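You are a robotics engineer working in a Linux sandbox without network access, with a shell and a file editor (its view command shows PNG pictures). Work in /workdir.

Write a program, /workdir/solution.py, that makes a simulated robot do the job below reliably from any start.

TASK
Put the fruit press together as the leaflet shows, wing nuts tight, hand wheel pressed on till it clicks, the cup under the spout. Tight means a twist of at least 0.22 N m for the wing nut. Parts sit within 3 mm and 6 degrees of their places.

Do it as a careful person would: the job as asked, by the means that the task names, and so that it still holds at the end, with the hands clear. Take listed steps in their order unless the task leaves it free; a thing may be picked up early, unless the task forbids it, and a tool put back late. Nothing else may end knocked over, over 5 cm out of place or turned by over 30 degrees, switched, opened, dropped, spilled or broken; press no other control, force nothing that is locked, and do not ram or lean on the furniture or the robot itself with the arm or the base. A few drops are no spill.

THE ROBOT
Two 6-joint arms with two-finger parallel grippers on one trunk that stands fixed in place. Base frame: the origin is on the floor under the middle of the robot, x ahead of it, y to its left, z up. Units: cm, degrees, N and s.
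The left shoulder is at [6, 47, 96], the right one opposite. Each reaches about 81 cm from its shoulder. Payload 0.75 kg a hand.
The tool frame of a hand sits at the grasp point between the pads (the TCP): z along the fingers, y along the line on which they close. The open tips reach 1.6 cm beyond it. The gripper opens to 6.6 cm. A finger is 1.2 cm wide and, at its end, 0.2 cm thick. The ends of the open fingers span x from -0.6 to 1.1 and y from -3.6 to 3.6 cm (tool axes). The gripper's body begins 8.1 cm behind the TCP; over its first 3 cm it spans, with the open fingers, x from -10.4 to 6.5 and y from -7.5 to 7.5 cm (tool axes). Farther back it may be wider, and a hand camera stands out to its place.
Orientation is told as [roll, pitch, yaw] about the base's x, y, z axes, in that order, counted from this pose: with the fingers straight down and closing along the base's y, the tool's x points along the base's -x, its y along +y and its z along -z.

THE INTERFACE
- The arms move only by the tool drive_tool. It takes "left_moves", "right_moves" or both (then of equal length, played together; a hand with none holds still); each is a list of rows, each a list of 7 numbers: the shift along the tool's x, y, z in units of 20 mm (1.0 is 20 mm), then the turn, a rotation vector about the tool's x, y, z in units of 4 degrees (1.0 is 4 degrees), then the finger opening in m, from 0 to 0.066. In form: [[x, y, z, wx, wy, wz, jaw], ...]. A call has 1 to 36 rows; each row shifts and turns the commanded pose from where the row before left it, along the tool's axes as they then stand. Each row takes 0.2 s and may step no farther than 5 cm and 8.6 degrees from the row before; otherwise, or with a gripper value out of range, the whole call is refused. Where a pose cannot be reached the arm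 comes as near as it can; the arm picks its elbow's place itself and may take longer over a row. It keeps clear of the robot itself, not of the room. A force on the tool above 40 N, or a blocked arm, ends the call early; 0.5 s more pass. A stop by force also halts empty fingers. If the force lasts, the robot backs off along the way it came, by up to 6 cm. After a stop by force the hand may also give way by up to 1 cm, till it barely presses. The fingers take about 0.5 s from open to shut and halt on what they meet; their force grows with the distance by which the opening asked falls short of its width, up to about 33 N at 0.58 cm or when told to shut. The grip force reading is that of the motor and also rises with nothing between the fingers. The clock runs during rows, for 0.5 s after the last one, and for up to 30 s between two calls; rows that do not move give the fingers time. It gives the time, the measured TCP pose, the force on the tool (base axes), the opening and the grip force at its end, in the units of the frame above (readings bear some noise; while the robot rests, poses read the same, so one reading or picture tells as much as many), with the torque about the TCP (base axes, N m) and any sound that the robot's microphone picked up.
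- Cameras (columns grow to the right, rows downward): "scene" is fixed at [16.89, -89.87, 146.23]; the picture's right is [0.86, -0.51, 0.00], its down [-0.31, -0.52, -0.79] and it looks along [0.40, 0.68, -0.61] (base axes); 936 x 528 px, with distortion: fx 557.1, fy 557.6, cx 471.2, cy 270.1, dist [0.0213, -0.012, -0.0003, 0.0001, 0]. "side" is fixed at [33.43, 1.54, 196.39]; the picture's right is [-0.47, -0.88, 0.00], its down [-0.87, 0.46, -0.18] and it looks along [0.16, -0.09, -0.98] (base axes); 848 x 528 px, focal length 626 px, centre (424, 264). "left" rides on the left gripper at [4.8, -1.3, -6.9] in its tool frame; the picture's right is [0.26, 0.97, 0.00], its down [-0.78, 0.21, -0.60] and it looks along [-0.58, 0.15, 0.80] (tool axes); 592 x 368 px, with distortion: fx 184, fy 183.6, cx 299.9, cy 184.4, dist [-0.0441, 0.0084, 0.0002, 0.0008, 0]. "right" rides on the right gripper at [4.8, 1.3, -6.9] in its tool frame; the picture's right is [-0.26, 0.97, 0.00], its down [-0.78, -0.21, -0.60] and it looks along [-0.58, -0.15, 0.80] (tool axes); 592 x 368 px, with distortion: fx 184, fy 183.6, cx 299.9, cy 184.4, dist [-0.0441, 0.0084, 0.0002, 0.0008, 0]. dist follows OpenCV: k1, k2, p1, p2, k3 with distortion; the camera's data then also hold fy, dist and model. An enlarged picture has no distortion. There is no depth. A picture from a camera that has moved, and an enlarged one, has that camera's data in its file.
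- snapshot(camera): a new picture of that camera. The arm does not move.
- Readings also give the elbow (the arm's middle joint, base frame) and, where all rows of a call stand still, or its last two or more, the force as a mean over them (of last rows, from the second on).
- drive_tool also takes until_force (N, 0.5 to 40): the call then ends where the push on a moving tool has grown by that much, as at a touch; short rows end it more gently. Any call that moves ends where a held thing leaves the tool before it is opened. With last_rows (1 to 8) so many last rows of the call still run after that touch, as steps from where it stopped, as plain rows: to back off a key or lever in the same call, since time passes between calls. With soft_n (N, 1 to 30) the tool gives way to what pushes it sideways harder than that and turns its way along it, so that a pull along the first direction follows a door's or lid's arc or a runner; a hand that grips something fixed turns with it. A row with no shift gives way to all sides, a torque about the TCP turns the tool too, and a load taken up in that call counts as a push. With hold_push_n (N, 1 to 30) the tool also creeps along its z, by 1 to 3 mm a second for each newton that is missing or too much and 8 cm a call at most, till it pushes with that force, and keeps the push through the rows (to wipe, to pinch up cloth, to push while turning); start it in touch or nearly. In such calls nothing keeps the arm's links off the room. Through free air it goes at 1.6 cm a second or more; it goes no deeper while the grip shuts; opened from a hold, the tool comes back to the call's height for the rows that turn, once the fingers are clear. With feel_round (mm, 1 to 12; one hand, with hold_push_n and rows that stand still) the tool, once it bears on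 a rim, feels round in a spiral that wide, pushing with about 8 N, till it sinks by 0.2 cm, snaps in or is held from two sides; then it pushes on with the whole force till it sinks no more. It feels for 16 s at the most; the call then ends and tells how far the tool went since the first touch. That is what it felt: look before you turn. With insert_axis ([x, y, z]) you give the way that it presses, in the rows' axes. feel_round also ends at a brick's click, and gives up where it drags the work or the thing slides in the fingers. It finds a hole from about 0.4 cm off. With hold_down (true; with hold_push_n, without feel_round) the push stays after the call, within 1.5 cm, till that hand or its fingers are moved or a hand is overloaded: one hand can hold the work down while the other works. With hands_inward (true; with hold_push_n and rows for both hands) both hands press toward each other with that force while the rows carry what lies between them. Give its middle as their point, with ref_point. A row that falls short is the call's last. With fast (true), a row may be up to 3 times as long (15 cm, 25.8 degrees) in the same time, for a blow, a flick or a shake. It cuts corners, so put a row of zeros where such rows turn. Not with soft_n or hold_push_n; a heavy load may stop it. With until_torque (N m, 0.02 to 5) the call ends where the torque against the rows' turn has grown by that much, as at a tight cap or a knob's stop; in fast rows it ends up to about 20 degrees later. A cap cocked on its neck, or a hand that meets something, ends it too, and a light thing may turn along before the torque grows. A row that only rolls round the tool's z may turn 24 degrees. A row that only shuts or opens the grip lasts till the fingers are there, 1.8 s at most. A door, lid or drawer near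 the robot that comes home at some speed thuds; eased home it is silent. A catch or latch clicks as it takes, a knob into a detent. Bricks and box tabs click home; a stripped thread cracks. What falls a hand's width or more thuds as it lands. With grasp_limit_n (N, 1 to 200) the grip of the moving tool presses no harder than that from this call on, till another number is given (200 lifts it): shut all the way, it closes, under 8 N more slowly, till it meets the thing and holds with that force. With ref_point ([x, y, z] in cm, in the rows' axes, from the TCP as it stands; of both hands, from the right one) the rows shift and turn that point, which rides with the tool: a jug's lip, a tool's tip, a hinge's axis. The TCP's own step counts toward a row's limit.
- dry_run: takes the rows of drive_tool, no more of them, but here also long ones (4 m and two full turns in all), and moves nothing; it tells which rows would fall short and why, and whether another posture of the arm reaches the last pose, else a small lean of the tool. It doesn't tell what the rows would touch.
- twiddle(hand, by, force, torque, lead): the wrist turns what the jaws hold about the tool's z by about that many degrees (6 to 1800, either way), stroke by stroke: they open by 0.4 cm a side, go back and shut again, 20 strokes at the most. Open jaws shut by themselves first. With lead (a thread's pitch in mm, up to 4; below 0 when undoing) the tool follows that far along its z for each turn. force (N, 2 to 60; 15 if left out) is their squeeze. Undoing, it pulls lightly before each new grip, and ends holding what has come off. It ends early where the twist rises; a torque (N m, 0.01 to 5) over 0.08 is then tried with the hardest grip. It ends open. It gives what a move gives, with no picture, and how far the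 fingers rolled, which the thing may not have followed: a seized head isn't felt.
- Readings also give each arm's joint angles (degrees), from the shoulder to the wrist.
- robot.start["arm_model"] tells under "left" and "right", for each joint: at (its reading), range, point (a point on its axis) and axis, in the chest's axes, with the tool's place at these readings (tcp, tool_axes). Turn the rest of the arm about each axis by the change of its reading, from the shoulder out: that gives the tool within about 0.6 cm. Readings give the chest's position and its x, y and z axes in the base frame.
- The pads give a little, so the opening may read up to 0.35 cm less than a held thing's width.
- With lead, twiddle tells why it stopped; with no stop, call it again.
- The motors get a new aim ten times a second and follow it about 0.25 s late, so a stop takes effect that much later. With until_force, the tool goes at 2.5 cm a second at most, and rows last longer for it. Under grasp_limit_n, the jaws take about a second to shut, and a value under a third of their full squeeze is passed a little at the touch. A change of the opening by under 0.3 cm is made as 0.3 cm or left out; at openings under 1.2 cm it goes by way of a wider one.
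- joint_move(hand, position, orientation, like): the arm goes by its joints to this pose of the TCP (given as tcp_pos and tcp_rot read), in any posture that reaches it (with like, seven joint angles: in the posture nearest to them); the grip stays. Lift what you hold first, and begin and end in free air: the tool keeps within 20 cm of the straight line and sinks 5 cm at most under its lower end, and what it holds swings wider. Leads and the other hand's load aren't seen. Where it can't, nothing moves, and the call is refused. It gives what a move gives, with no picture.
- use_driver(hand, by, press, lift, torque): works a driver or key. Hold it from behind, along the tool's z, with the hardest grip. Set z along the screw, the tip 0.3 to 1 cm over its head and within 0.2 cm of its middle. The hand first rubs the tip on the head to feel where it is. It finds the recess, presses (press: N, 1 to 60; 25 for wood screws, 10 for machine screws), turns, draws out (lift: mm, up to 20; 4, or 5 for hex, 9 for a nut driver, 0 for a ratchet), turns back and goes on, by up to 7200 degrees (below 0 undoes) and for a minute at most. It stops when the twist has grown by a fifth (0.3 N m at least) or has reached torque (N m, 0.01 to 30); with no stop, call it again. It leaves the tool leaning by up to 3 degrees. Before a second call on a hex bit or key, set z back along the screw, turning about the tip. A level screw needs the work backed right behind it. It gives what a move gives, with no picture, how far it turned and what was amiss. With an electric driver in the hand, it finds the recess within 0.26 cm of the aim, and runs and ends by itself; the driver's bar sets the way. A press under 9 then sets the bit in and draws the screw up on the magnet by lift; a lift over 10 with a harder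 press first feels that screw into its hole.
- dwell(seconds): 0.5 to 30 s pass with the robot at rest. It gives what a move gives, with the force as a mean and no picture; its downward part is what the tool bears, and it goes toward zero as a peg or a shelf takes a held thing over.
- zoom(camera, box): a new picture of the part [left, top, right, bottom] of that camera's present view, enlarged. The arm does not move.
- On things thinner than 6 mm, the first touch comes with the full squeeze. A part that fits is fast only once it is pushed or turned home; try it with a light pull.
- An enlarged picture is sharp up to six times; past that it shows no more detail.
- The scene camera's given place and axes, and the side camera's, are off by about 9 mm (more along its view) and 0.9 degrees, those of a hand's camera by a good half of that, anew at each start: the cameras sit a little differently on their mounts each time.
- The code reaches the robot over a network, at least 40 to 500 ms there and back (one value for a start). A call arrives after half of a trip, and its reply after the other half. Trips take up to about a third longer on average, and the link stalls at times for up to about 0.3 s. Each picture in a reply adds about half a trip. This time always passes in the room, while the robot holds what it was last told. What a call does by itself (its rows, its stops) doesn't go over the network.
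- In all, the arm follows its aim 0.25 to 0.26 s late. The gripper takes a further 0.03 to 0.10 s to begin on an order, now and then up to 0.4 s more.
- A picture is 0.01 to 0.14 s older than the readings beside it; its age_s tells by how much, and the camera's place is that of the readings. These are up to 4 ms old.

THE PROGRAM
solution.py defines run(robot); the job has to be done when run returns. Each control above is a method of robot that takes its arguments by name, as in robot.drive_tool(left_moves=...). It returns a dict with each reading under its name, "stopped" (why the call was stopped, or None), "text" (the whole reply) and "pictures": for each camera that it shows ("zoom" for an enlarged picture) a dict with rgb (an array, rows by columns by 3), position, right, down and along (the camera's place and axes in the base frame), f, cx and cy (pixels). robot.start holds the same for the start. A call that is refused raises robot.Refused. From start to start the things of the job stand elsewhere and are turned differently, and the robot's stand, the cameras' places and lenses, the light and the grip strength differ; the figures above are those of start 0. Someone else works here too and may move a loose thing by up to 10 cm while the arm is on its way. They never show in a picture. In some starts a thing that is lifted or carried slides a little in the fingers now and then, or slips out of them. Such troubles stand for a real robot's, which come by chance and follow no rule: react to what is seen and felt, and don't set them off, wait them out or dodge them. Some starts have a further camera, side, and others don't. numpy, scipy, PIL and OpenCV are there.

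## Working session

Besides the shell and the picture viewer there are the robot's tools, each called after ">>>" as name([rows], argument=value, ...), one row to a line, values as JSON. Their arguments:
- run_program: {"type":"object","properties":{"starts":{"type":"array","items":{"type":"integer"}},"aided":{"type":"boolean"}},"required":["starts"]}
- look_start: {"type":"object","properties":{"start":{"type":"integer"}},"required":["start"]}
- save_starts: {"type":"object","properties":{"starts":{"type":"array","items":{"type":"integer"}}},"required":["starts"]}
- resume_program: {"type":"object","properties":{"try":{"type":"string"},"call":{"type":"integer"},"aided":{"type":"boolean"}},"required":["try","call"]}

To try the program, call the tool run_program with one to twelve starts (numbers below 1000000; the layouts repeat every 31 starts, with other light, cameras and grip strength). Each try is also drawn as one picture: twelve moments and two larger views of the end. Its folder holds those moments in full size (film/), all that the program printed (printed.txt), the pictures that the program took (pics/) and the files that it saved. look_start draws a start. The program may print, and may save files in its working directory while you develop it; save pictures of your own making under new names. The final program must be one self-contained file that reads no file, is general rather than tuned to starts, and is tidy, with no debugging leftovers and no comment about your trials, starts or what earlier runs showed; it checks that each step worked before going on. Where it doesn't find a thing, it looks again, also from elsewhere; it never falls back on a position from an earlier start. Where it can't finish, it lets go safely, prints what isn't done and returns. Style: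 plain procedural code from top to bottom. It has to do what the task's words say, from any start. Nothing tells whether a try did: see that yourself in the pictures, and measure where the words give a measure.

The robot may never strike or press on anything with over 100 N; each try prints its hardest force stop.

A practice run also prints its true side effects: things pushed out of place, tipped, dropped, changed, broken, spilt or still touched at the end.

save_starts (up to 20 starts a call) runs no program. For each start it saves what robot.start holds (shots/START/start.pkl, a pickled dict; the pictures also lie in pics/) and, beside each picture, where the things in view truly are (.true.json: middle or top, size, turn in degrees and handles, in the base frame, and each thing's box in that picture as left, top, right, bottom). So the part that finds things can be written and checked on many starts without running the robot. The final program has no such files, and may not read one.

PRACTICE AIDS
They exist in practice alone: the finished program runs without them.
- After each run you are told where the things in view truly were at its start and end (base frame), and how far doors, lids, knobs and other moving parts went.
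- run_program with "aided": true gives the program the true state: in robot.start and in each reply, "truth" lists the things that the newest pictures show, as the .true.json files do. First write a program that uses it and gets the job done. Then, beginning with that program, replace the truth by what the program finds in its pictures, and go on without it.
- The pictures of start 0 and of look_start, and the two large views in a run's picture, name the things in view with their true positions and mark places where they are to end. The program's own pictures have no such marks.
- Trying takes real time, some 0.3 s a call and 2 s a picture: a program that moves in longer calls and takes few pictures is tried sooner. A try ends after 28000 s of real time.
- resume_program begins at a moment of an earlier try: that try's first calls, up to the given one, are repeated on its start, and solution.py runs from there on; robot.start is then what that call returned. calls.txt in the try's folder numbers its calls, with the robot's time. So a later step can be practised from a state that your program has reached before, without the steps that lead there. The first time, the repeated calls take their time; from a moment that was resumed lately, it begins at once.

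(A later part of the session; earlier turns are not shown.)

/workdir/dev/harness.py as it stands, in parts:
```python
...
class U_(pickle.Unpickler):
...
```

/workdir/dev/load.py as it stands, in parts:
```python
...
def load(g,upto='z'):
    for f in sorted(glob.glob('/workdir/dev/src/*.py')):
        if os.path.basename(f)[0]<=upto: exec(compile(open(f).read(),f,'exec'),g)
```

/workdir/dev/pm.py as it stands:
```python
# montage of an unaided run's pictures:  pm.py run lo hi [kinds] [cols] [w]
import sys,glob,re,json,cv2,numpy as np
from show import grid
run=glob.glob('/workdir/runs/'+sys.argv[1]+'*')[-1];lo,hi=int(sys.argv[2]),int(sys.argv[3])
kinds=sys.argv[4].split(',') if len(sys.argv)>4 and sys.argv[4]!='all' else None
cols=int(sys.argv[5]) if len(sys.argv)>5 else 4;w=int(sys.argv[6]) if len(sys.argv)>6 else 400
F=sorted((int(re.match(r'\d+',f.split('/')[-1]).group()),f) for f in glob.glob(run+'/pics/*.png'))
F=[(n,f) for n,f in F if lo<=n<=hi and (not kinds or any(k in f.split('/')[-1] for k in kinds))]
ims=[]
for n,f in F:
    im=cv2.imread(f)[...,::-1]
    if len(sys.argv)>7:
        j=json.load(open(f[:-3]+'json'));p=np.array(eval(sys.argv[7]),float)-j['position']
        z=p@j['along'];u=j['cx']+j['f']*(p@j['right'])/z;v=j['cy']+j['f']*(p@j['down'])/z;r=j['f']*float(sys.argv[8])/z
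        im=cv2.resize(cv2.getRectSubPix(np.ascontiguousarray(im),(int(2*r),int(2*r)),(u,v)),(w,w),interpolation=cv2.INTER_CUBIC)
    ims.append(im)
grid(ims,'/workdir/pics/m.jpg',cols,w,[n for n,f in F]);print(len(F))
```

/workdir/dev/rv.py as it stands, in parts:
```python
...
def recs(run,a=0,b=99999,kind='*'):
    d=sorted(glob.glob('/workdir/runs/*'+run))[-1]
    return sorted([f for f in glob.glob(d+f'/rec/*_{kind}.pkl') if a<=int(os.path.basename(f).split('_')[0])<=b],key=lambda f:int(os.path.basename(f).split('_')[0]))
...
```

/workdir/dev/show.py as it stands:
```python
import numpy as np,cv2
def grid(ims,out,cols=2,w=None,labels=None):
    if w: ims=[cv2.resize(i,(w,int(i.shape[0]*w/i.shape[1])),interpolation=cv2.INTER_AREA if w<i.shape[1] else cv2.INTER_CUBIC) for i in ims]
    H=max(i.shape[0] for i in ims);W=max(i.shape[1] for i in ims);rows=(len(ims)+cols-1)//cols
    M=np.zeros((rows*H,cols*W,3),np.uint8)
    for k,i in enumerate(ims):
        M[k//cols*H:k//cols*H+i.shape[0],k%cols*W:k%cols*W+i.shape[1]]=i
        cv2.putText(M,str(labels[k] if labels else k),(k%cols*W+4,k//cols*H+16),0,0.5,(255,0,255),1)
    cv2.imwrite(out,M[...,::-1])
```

View /workdir/pics/m.jpg

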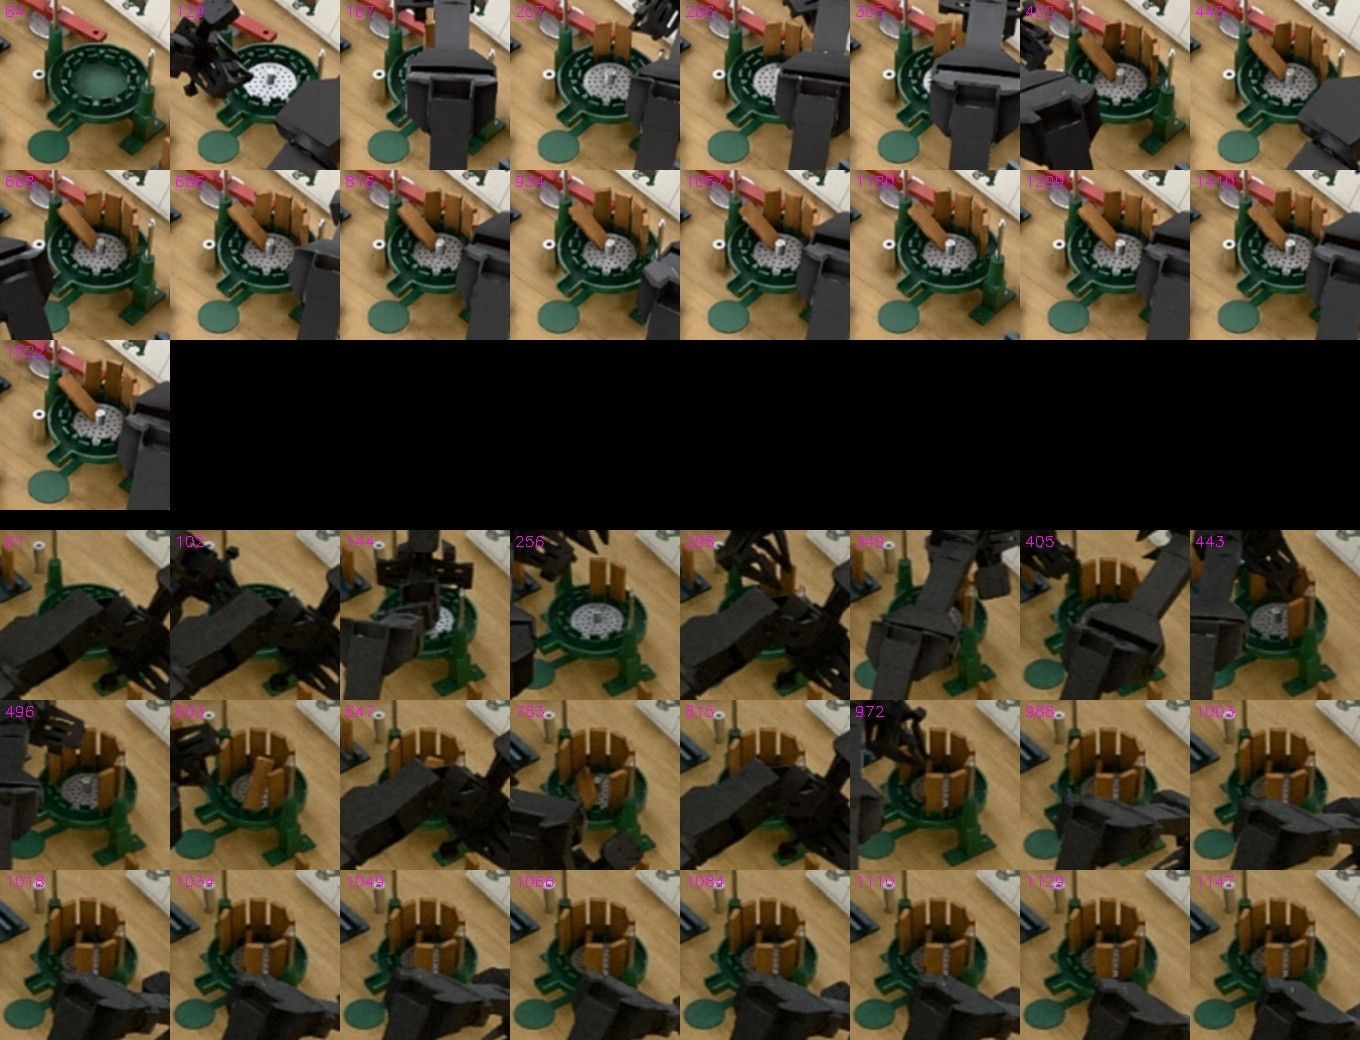

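```bash
cd /workdir/dev; python pm.py 059_start1012 308 400 zoom 5 320
```

```text
29
```

View /workdir/pics/m.jpg

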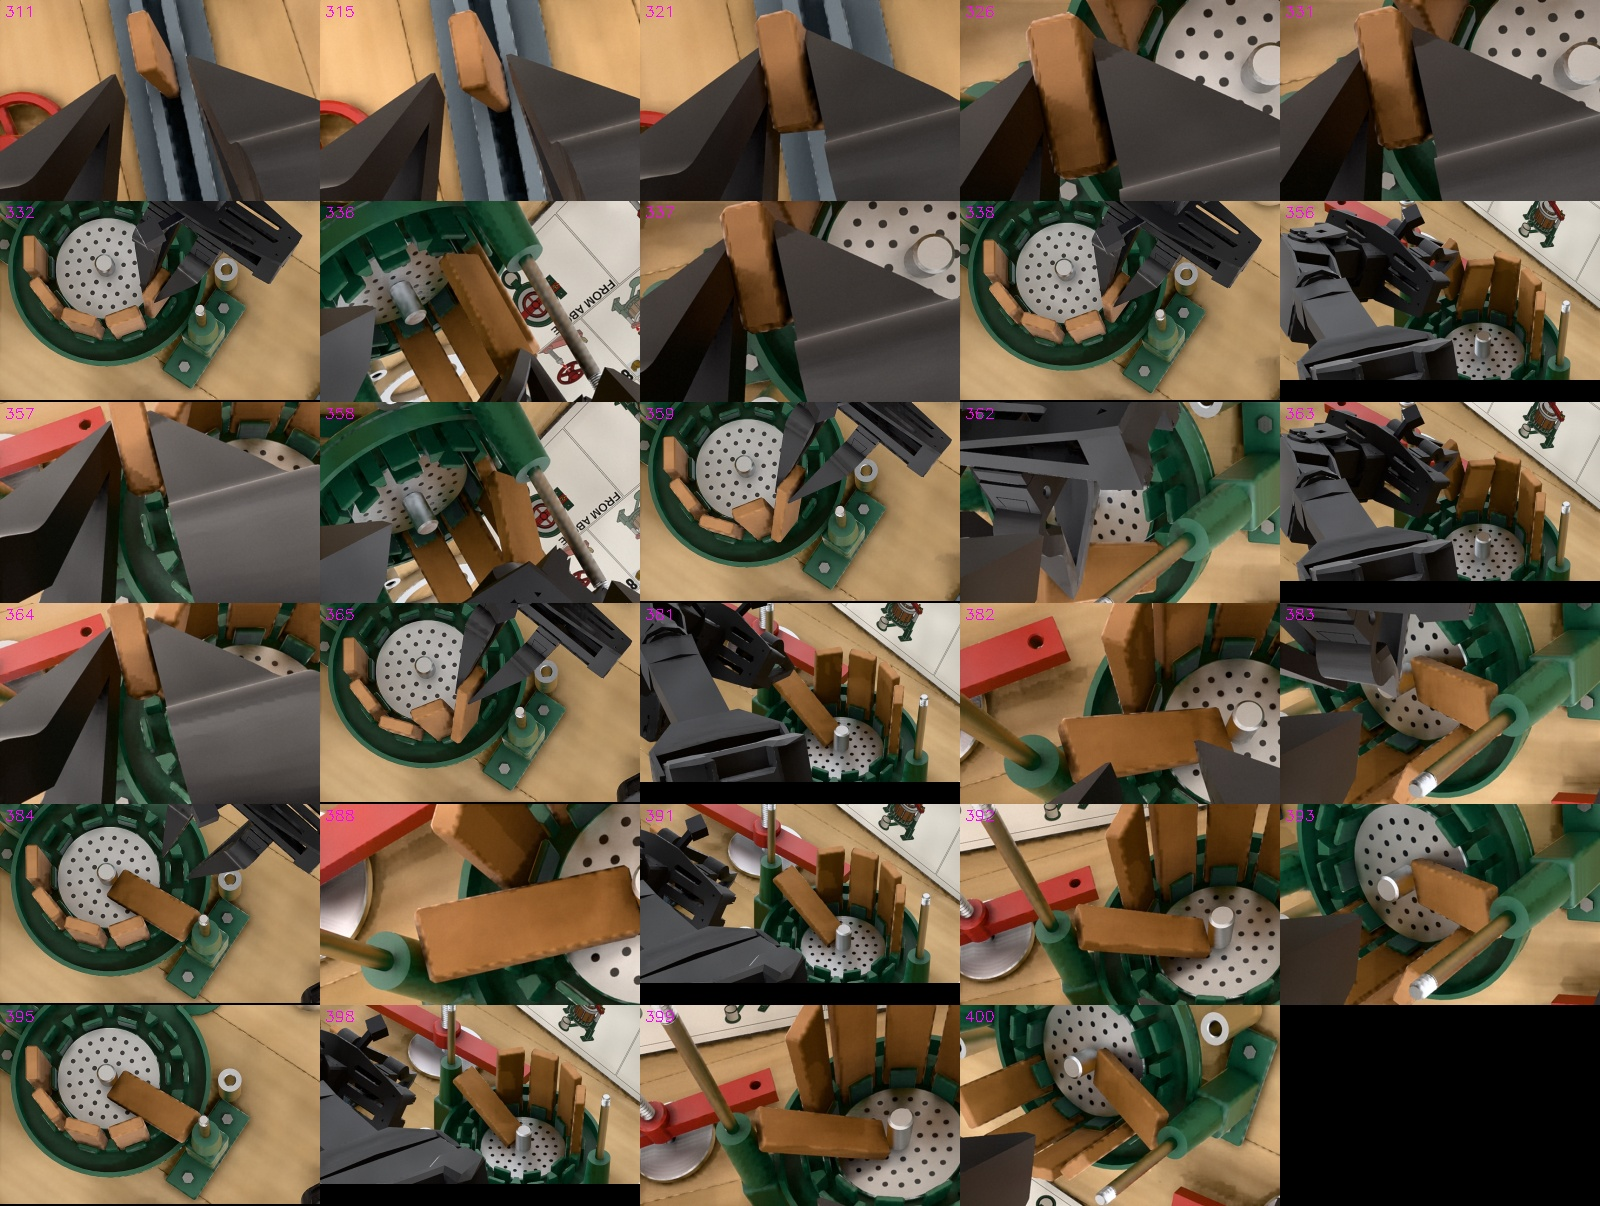

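```bash
cd /workdir/runs; ls -d 05[3-7]* | while read d; do echo $d $(ls $d/rec 2>/dev/null | wc -l) $(ls $d/ck_* 2>/dev/null | wc -l) $(ls $d/log.txt 2>/dev/null); done; cat ../dev/rv.py | head -60
```

```text
053_start155 56 6 053_start155/log.txt
053_start167 42 6 053_start167/log.txt
053_start168 46 6 053_start168/log.txt
053_start171 50 6 053_start171/log.txt
053_start172 34 6 053_start172/log.txt
053_start181 38 6 053_start181/log.txt
053_start186 78 6 053_start186/log.txt
053_start193 33 6 053_start193/log.txt
053_start205 92 6 053_start205/log.txt
053_start224 61 6 053_start224/log.txt
053_start236 103 6 053_start236/log.txt
054_start191 0 0
054_start192 0 0
054_start195 0 0
054_start199 0 0
054_start206 0 0
054_start208 0 0
054_start211 0 0
054_start213 0 0
054_start214 0 0
054_start215 0 0
054_start217 0 0
055_start248 0 0
055_start249 0 0
055_start250 0 0
055_start251 0 0
055_start252 0 0
055_start255 0 0
055_start256 0 0
055_start258 0 0
055_start265 0 0
055_start267 0 0
055_start274 0 0
056_start155 0 0
056_start274 0 0
057_start290 0 0
057_start291 0 0
057_start293 0 0
057_start294 0 0
057_start295 0 0
057_start297 0 0
057_start300 0 0
057_start302 0 0
057_start303 0 0
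057_start305 0 0
057_start309 0 0
# recorded looks: load_rec(path) restores the world before the look; usage: rv.py run from to [cols w] -> pics/tmp.jpg
from harness import *
from show import grid
import io
DEV.log=open('/dev/null','w');DEV.bad=False
def recs(run,a=0,b=99999,kind='*'):
    d=sorted(glob.glob('/workdir/runs/*'+run))[-1]
    return sorted([f for f in glob.glob(d+f'/rec/*_{kind}.pkl') if a<=int(os.path.basename(f).split('_')[0])<=b],key=lambda f:int(os.path.basename(f).split('_')[0]))
def unslim(s):
    cam=next(c for c in world.cameras if c.name==s.camera);rgb=cv2.imdecode(s.png,1)
    v=G['_mv'](cam,dict(rgb=rgb,f=1,cx=0,cy=0));v.lens,v.stance,v.rgb,v.things,v.n=s.lens,s.stance,rgb,[],0;return v
def load_rec(f,views=True):
    r=Record(**U_(open(f,'rb')).load());w,r.args=U_(io.BytesIO(r.state)).load();vars(world).update(w);r.n=int(os.path.basename(f).split('_')[0]);r.name=f.split('/')[-3][9:]+':'+str(r.n)
    if views: r.views=[unslim(s) for s in r.views]
    return r
def dots(im,v,things,col):
    for t in things:
        P,D=visible_marks(t,v.camera,v.lens,v.stance,500)
        for u in project(v.lens,apply(inverse(place(v.camera,v.stance)),P)): cv2.circle(im,(int(u[0]*16),int(u[1]*16)),14,col,-1,cv2.LINE_AA,4)
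if __name__=='__main__':
    ims=[];lab=[]
    for f in recs(sys.argv[1],int(sys.argv[2]),int(sys.argv[3])):
        r=load_rec(f);x0=world.x
        for v in r.views:
            if os.environ.get('K') and v.camera.name not in os.environ['K'].split(','): continue
            im=v.rgb.copy();th=[r.args[0]] if r.args[0].kind else []
            if not os.environ.get('RAW') and f.endswith('look.pkl'):
                world.x=x0;dots(im,v,th,(255,0,255));world.x=r.after[0];dots(im,v,th,(0,255,0))
            ims.append(im);lab.append(f'{r.n} {v.camera.name} {r.stack[-2]} {r.result}')
    grid(ims[:12],'/workdir/pics/tmp.jpg',cols=int(sys.argv[4]) if len(sys.argv)>4 else 3,w=int(sys.argv[5]) if len(sys.argv)>5 else 500,labels=lab[:12])
```

```bash
cd /workdir/dev; python pm.py 059_start1012 331 338 zoom 2 800
```

```text
5
```

View /workdir/pics/m.jpg

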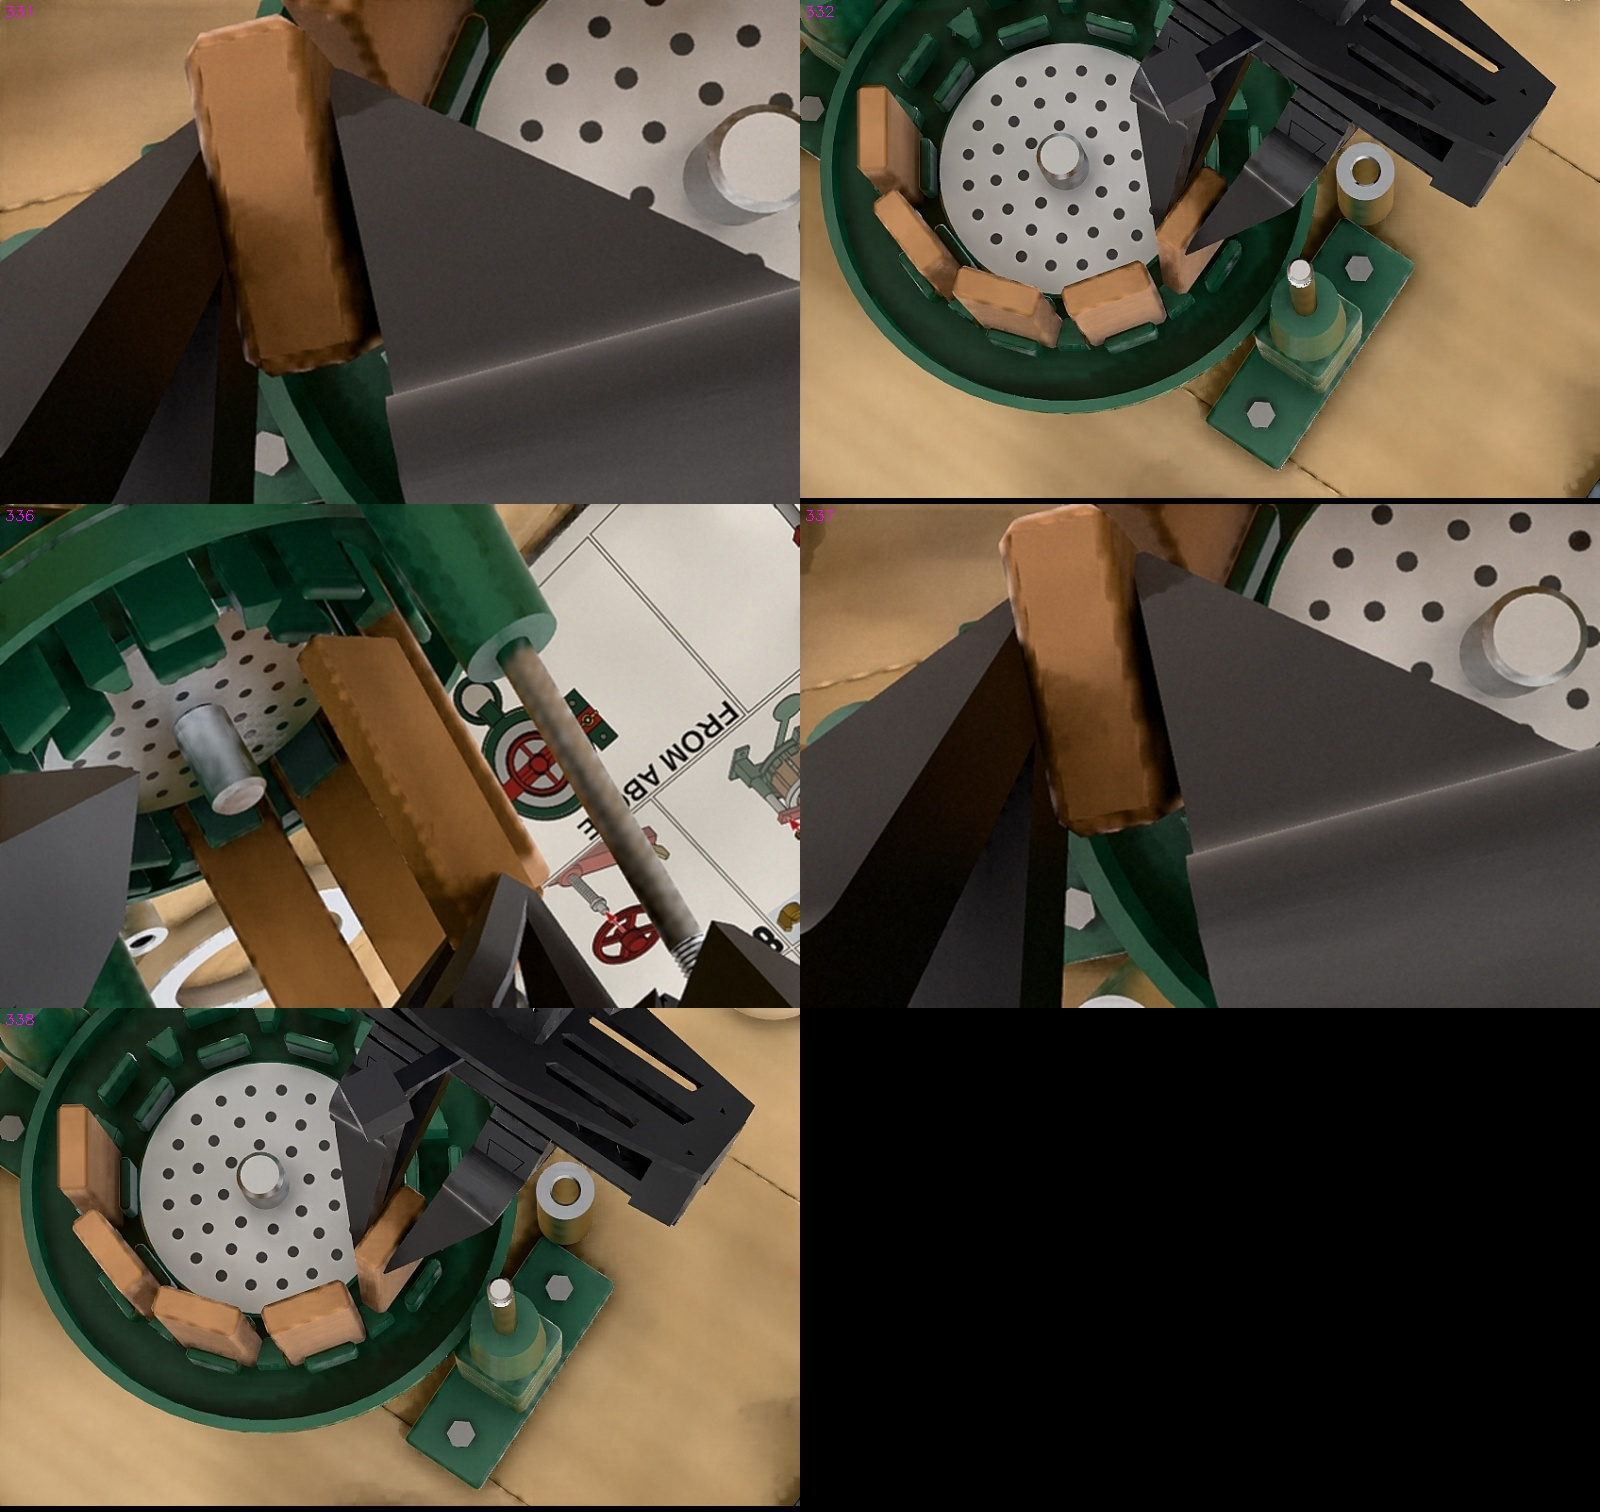

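```bash
cd /workdir/dev; python - <<'E'
from rv import *
ims=[];lab=[]
for run in ('053_start167','053_start171','053_start181','053_start205','053_start224','053_start236'):
    for f in recs(run,120,400,'look'):
        r=U_(open(f,'rb')).load()
        vs=[v for v in r['views'] if v.camera in('left','right')]
        if 'take_aim' in r['stack'] and vs:
            ims.append(cv2.imdecode(vs[0].png,1));lab.append(run);break
grid(ims,'/workdir/pics/m.jpg',2,700,lab)
E
```

```text
(no output)
```

View /workdir/pics/m.jpg

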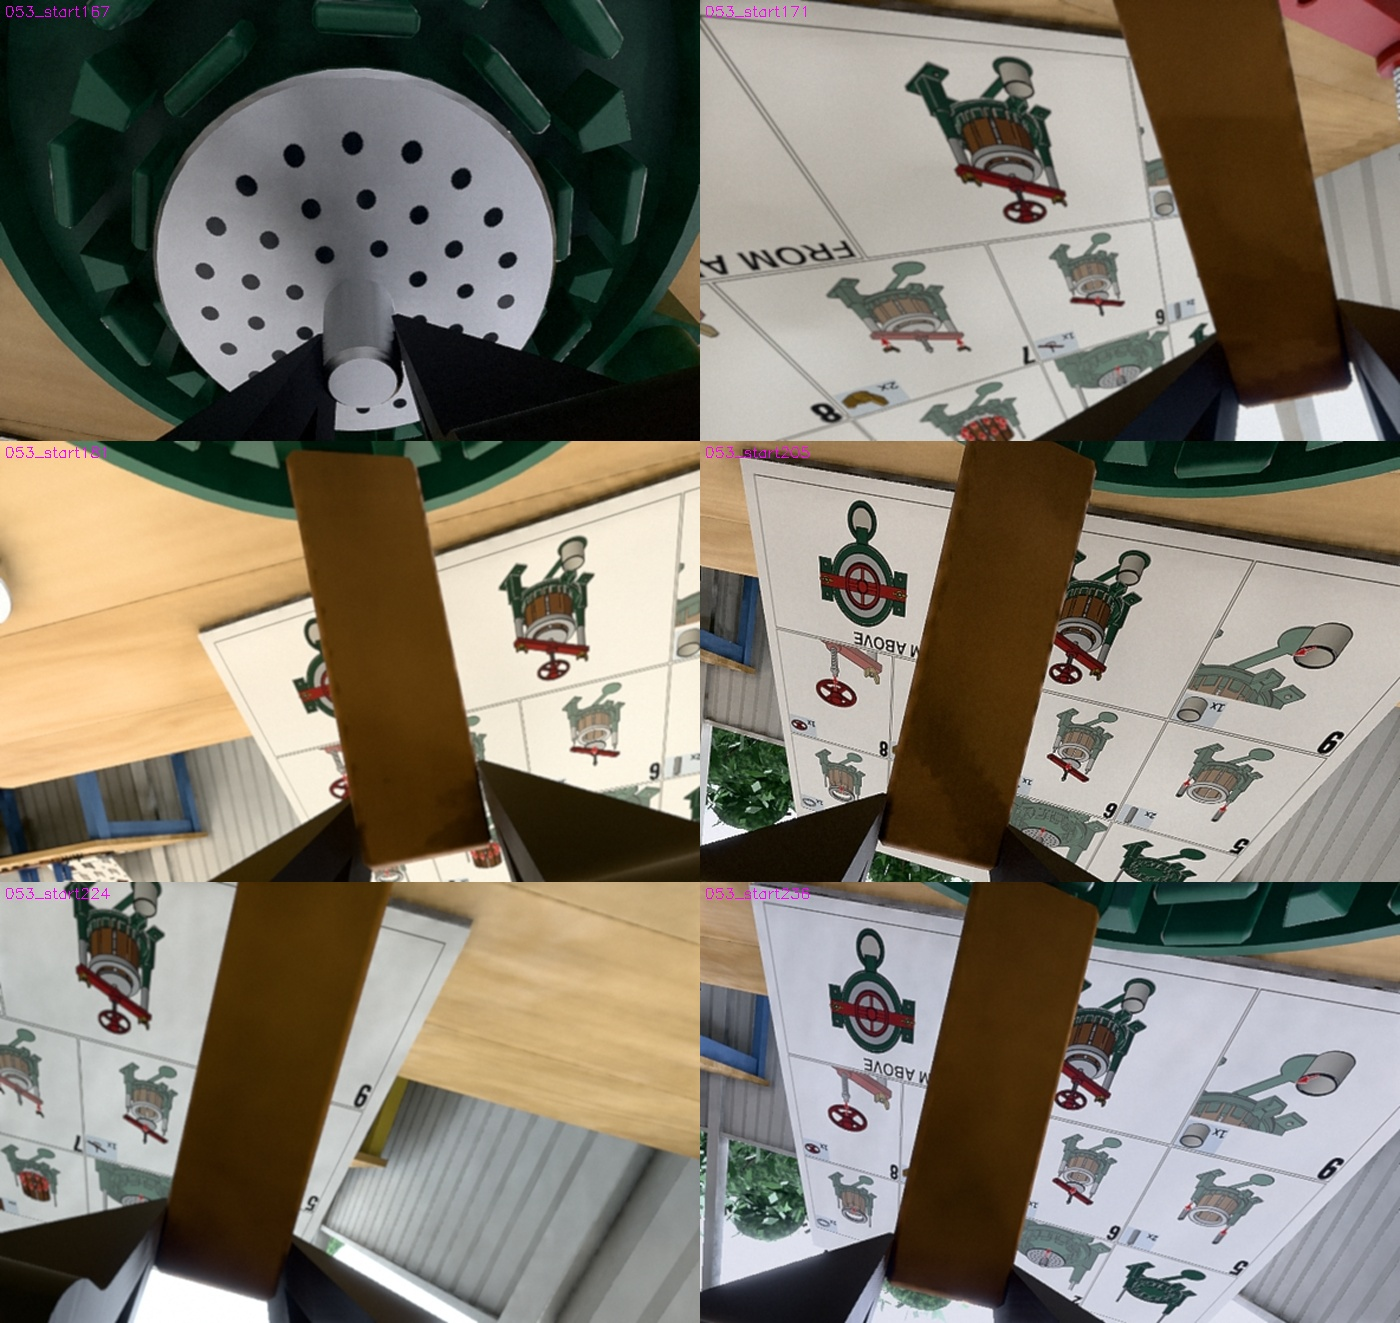

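```bash
cd /workdir/dev; python pm.py 059_start1014 500 602 zoom 6 266
```

```text
36
```

View /workdir/pics/m.jpg

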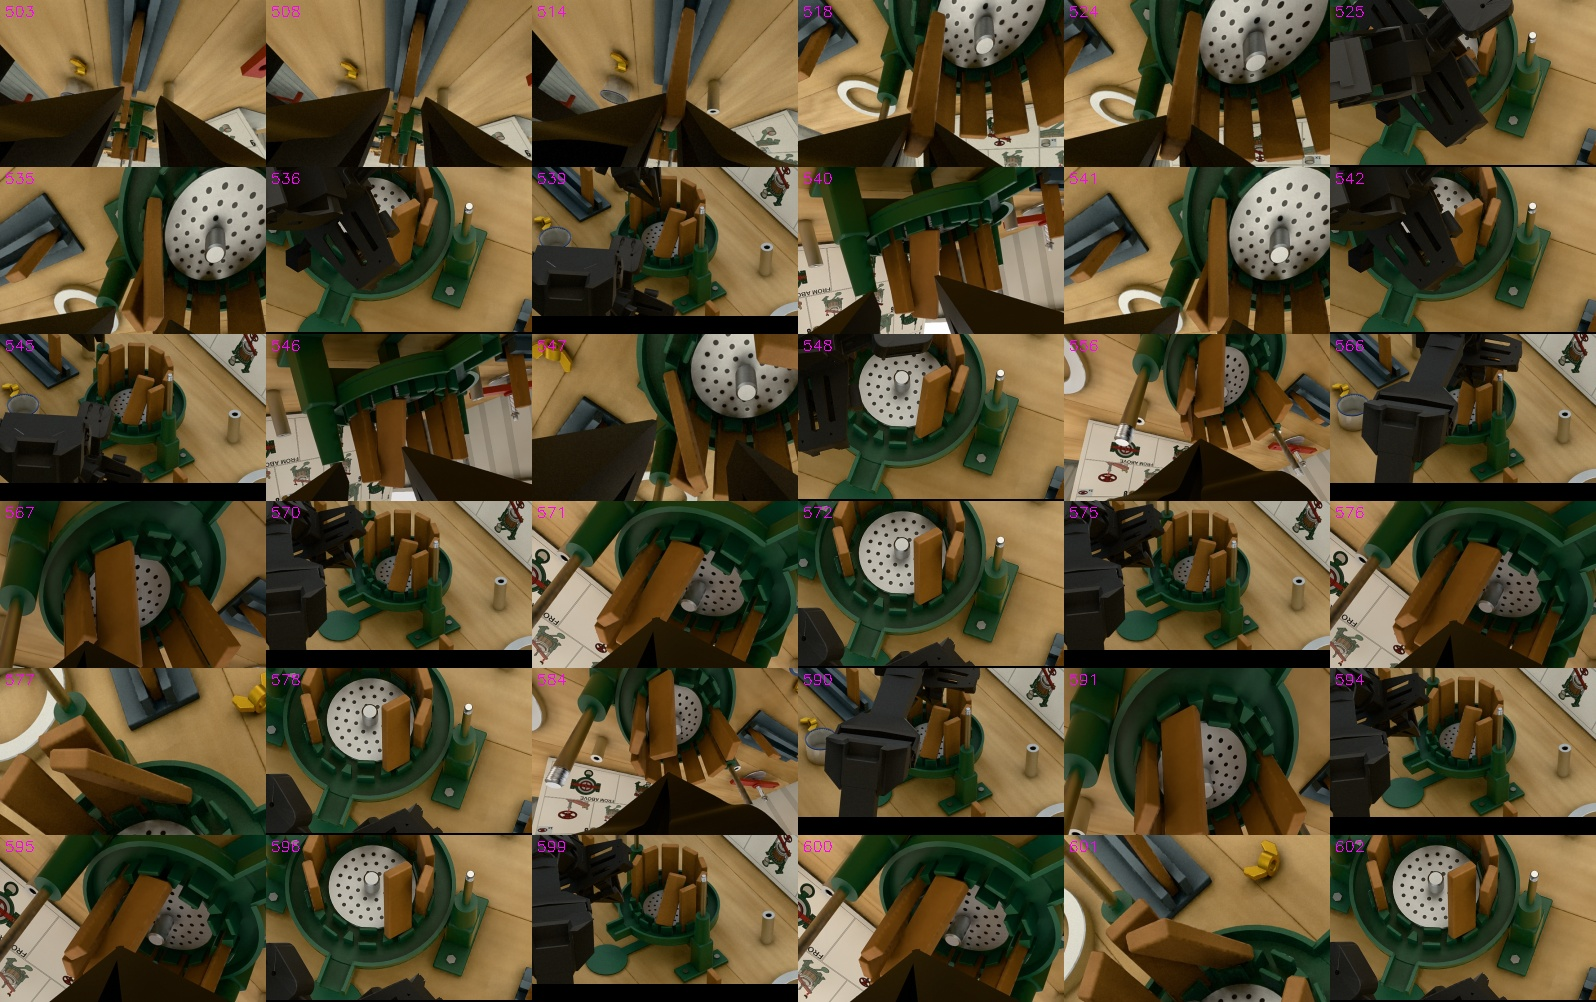

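View /workdir/runs/059_start1017/film.png

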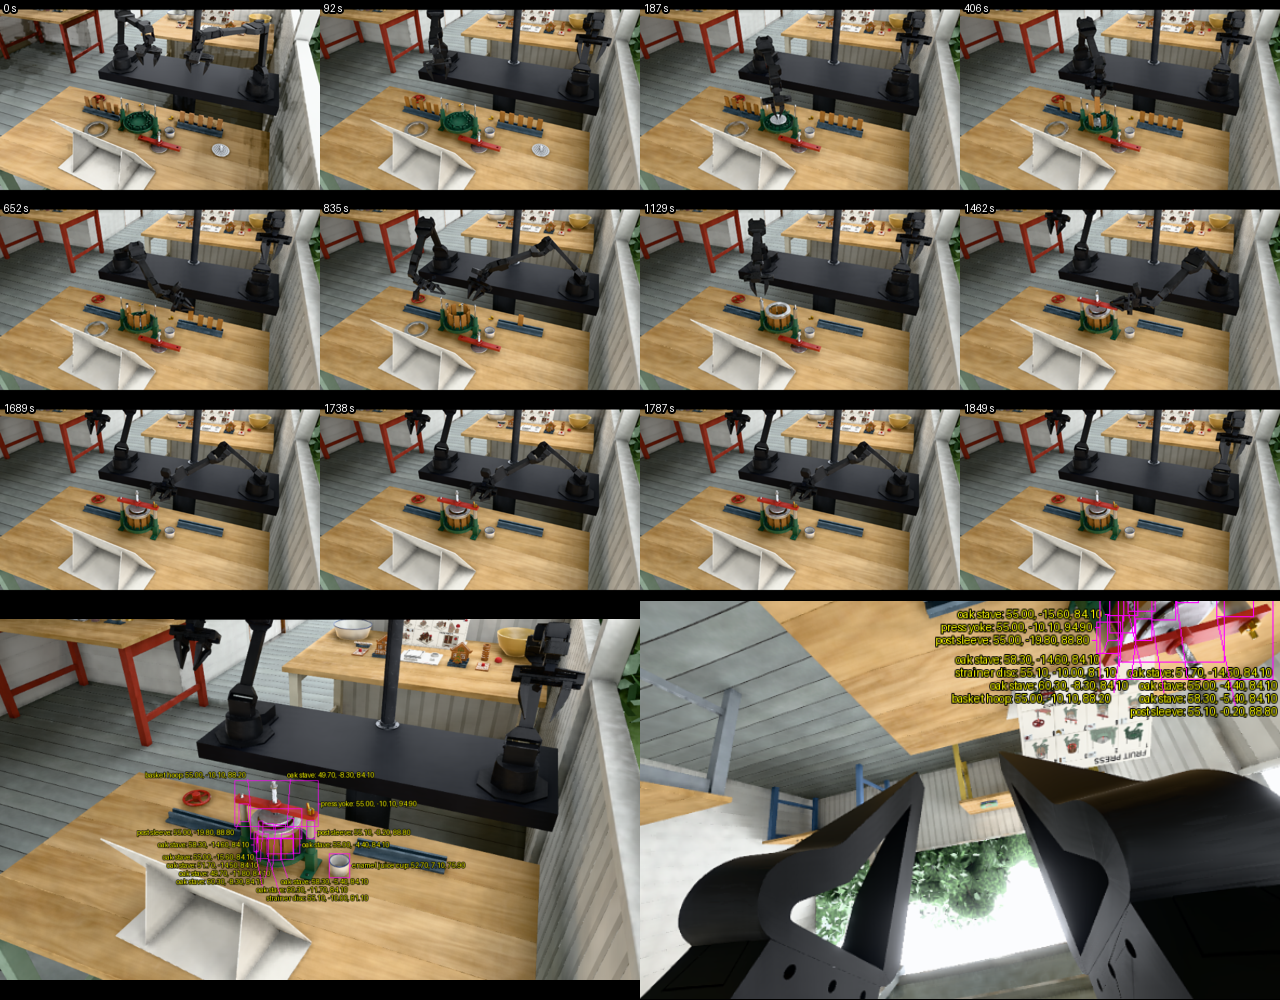

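```bash
cd /workdir/dev; ls ../runs/059_start1017/pics | grep png | sort -n | head -40 | tr '\n' ' '; python pm.py 059_start1017 4 30 left,right 4 400 "[50,-12,75]" 20
```

```text
000_left.png 000_right.png 000_scene.png 000_side.png 006_scene.png 007_side.png 009_left.png 011_left.png 013_left.png 016_left.png 019_right.png 021_right.png 024_right.png 026_right.png 028_zoom.png 030_zoom.png 031_zoom.png 033_zoom.png 034_zoom.png 036_zoom.png 037_zoom.png 038_zoom.png 040_zoom.png 041_zoom.png 042_zoom.png 043_zoom.png 044_zoom.png 046_zoom.png 047_zoom.png 048_zoom.png 052_zoom.png 054_zoom.png 055_zoom.png 056_zoom.png 057_zoom.png 058_zoom.png 059_scene.png 060_side.png 067_zoom.png 072_zoom.png 8
```

View /workdir/pics/m.jpg

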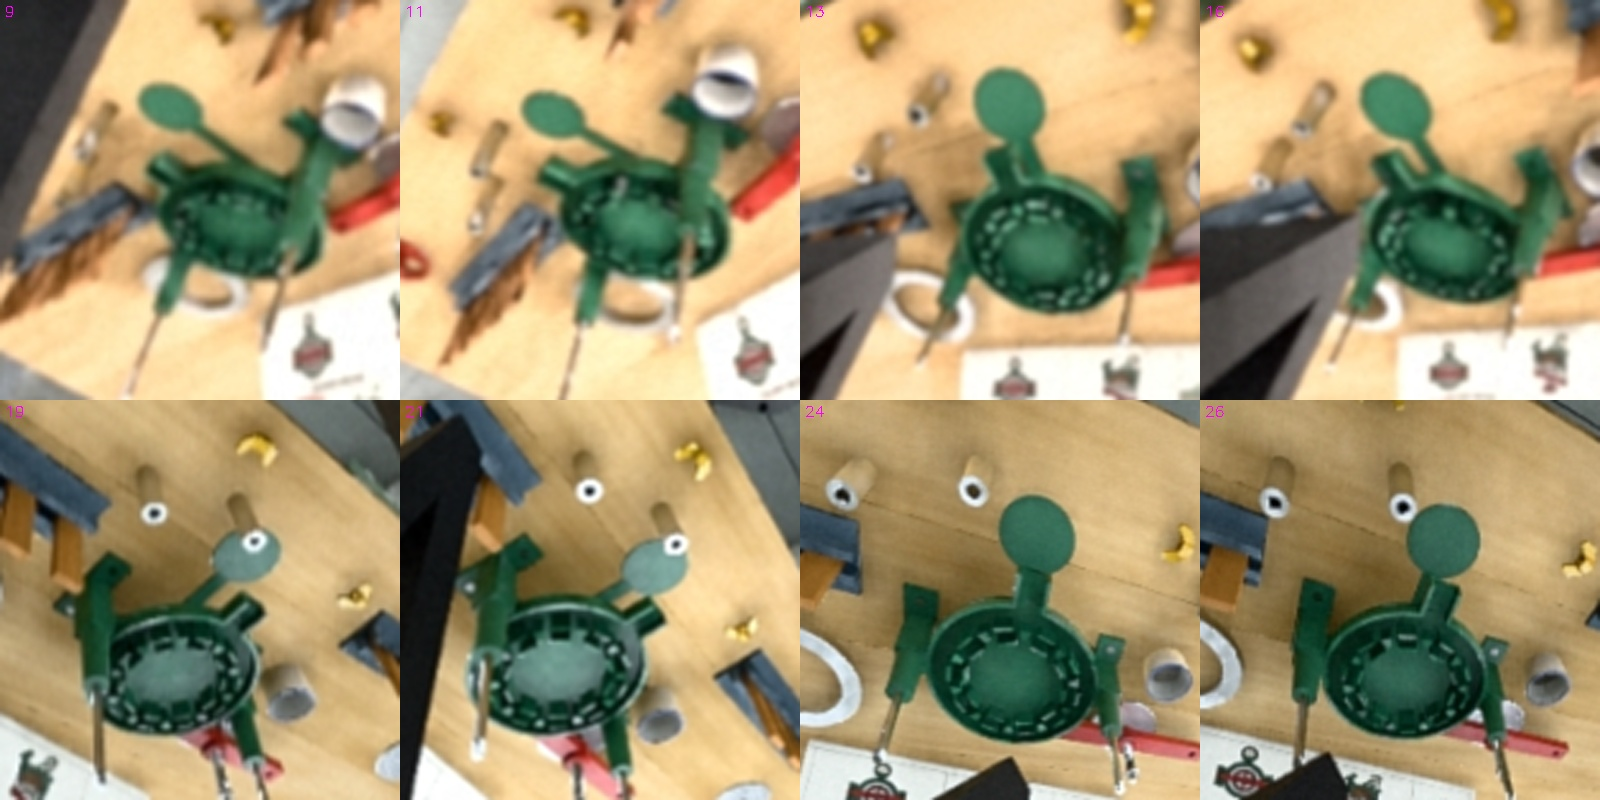

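```bash
cd /workdir/dev; ls ../runs/059_start1017/pics | grep png | sort -n | tail -40 | tr '\n' ' '; tail -45 ../runs/059_start1017/calls.txt | tr '\n' ';'; python pm.py 059_start1017 50 1100 side 7 220 "[40,-10,75]" 18
```

```text
749_zoom.png 750_scene.png 751_side.png 755_zoom.png 758_zoom.png 765_zoom.png 768_zoom.png 772_zoom.png 773_zoom.png 774_zoom.png 785_zoom.png 786_zoom.png 787_zoom.png 788_zoom.png 1026_zoom.png 1027_zoom.png 1028_zoom.png 1029_zoom.png 1030_scene.png 1031_side.png 1032_scene.png 1033_side.png 1034_scene.png 1035_side.png 1036_scene.png 1037_side.png 1038_scene.png 1039_side.png 1040_scene.png 1041_side.png 1042_scene.png 1043_side.png 1044_scene.png 1045_side.png 1046_scene.png 1047_side.png 1048_scene.png 1049_side.png 1050_scene.png 1051_side.png 959 1629.4 s drive_tool;960 1630.8 s drive_tool;961 1632.2 s drive_tool;962 1633.8 s drive_tool;963 1635.1 s drive_tool;964 1636.5 s drive_tool;965 1637.9 s drive_tool;966 1639.3 s drive_tool;967 1640.4 s drive_tool;968 1644.4 s drive_tool;969 1647.0 s drive_tool;970 1649.0 s drive_tool;971 1649.9 s drive_tool;972 1651.5 s drive_tool;973 1654.1 s drive_tool;974 1655.1 s drive_tool;975 1655.2 s zoom;976 1655.3 s zoom;977 1655.4 s zoom;978 1655.5 s zoom;979 1656.8 s snapshot;980 1656.9 s snapshot;981 1671.6 s snapshot;982 1671.8 s snapshot;983 1688.9 s snapshot;984 1689.1 s snapshot;985 1706.3 s snapshot;986 1706.4 s snapshot;987 1722.7 s snapshot;988 1722.8 s snapshot;989 1738.3 s snapshot;990 1738.5 s snapshot;991 1753.6 s snapshot;992 1753.7 s snapshot;993 1770.1 s snapshot;994 1770.2 s snapshot;995 1786.7 s snapshot;996 1786.8 s snapshot;997 1804.7 s snapshot;998 1804.8 s snapshot;999 1822.8 s snapshot;1000 1822.9 s snapshot;1001 1843.4 s drive_tool;1002 1844.2 s joint_move;1003 1849.4 s drive_tool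;29
```

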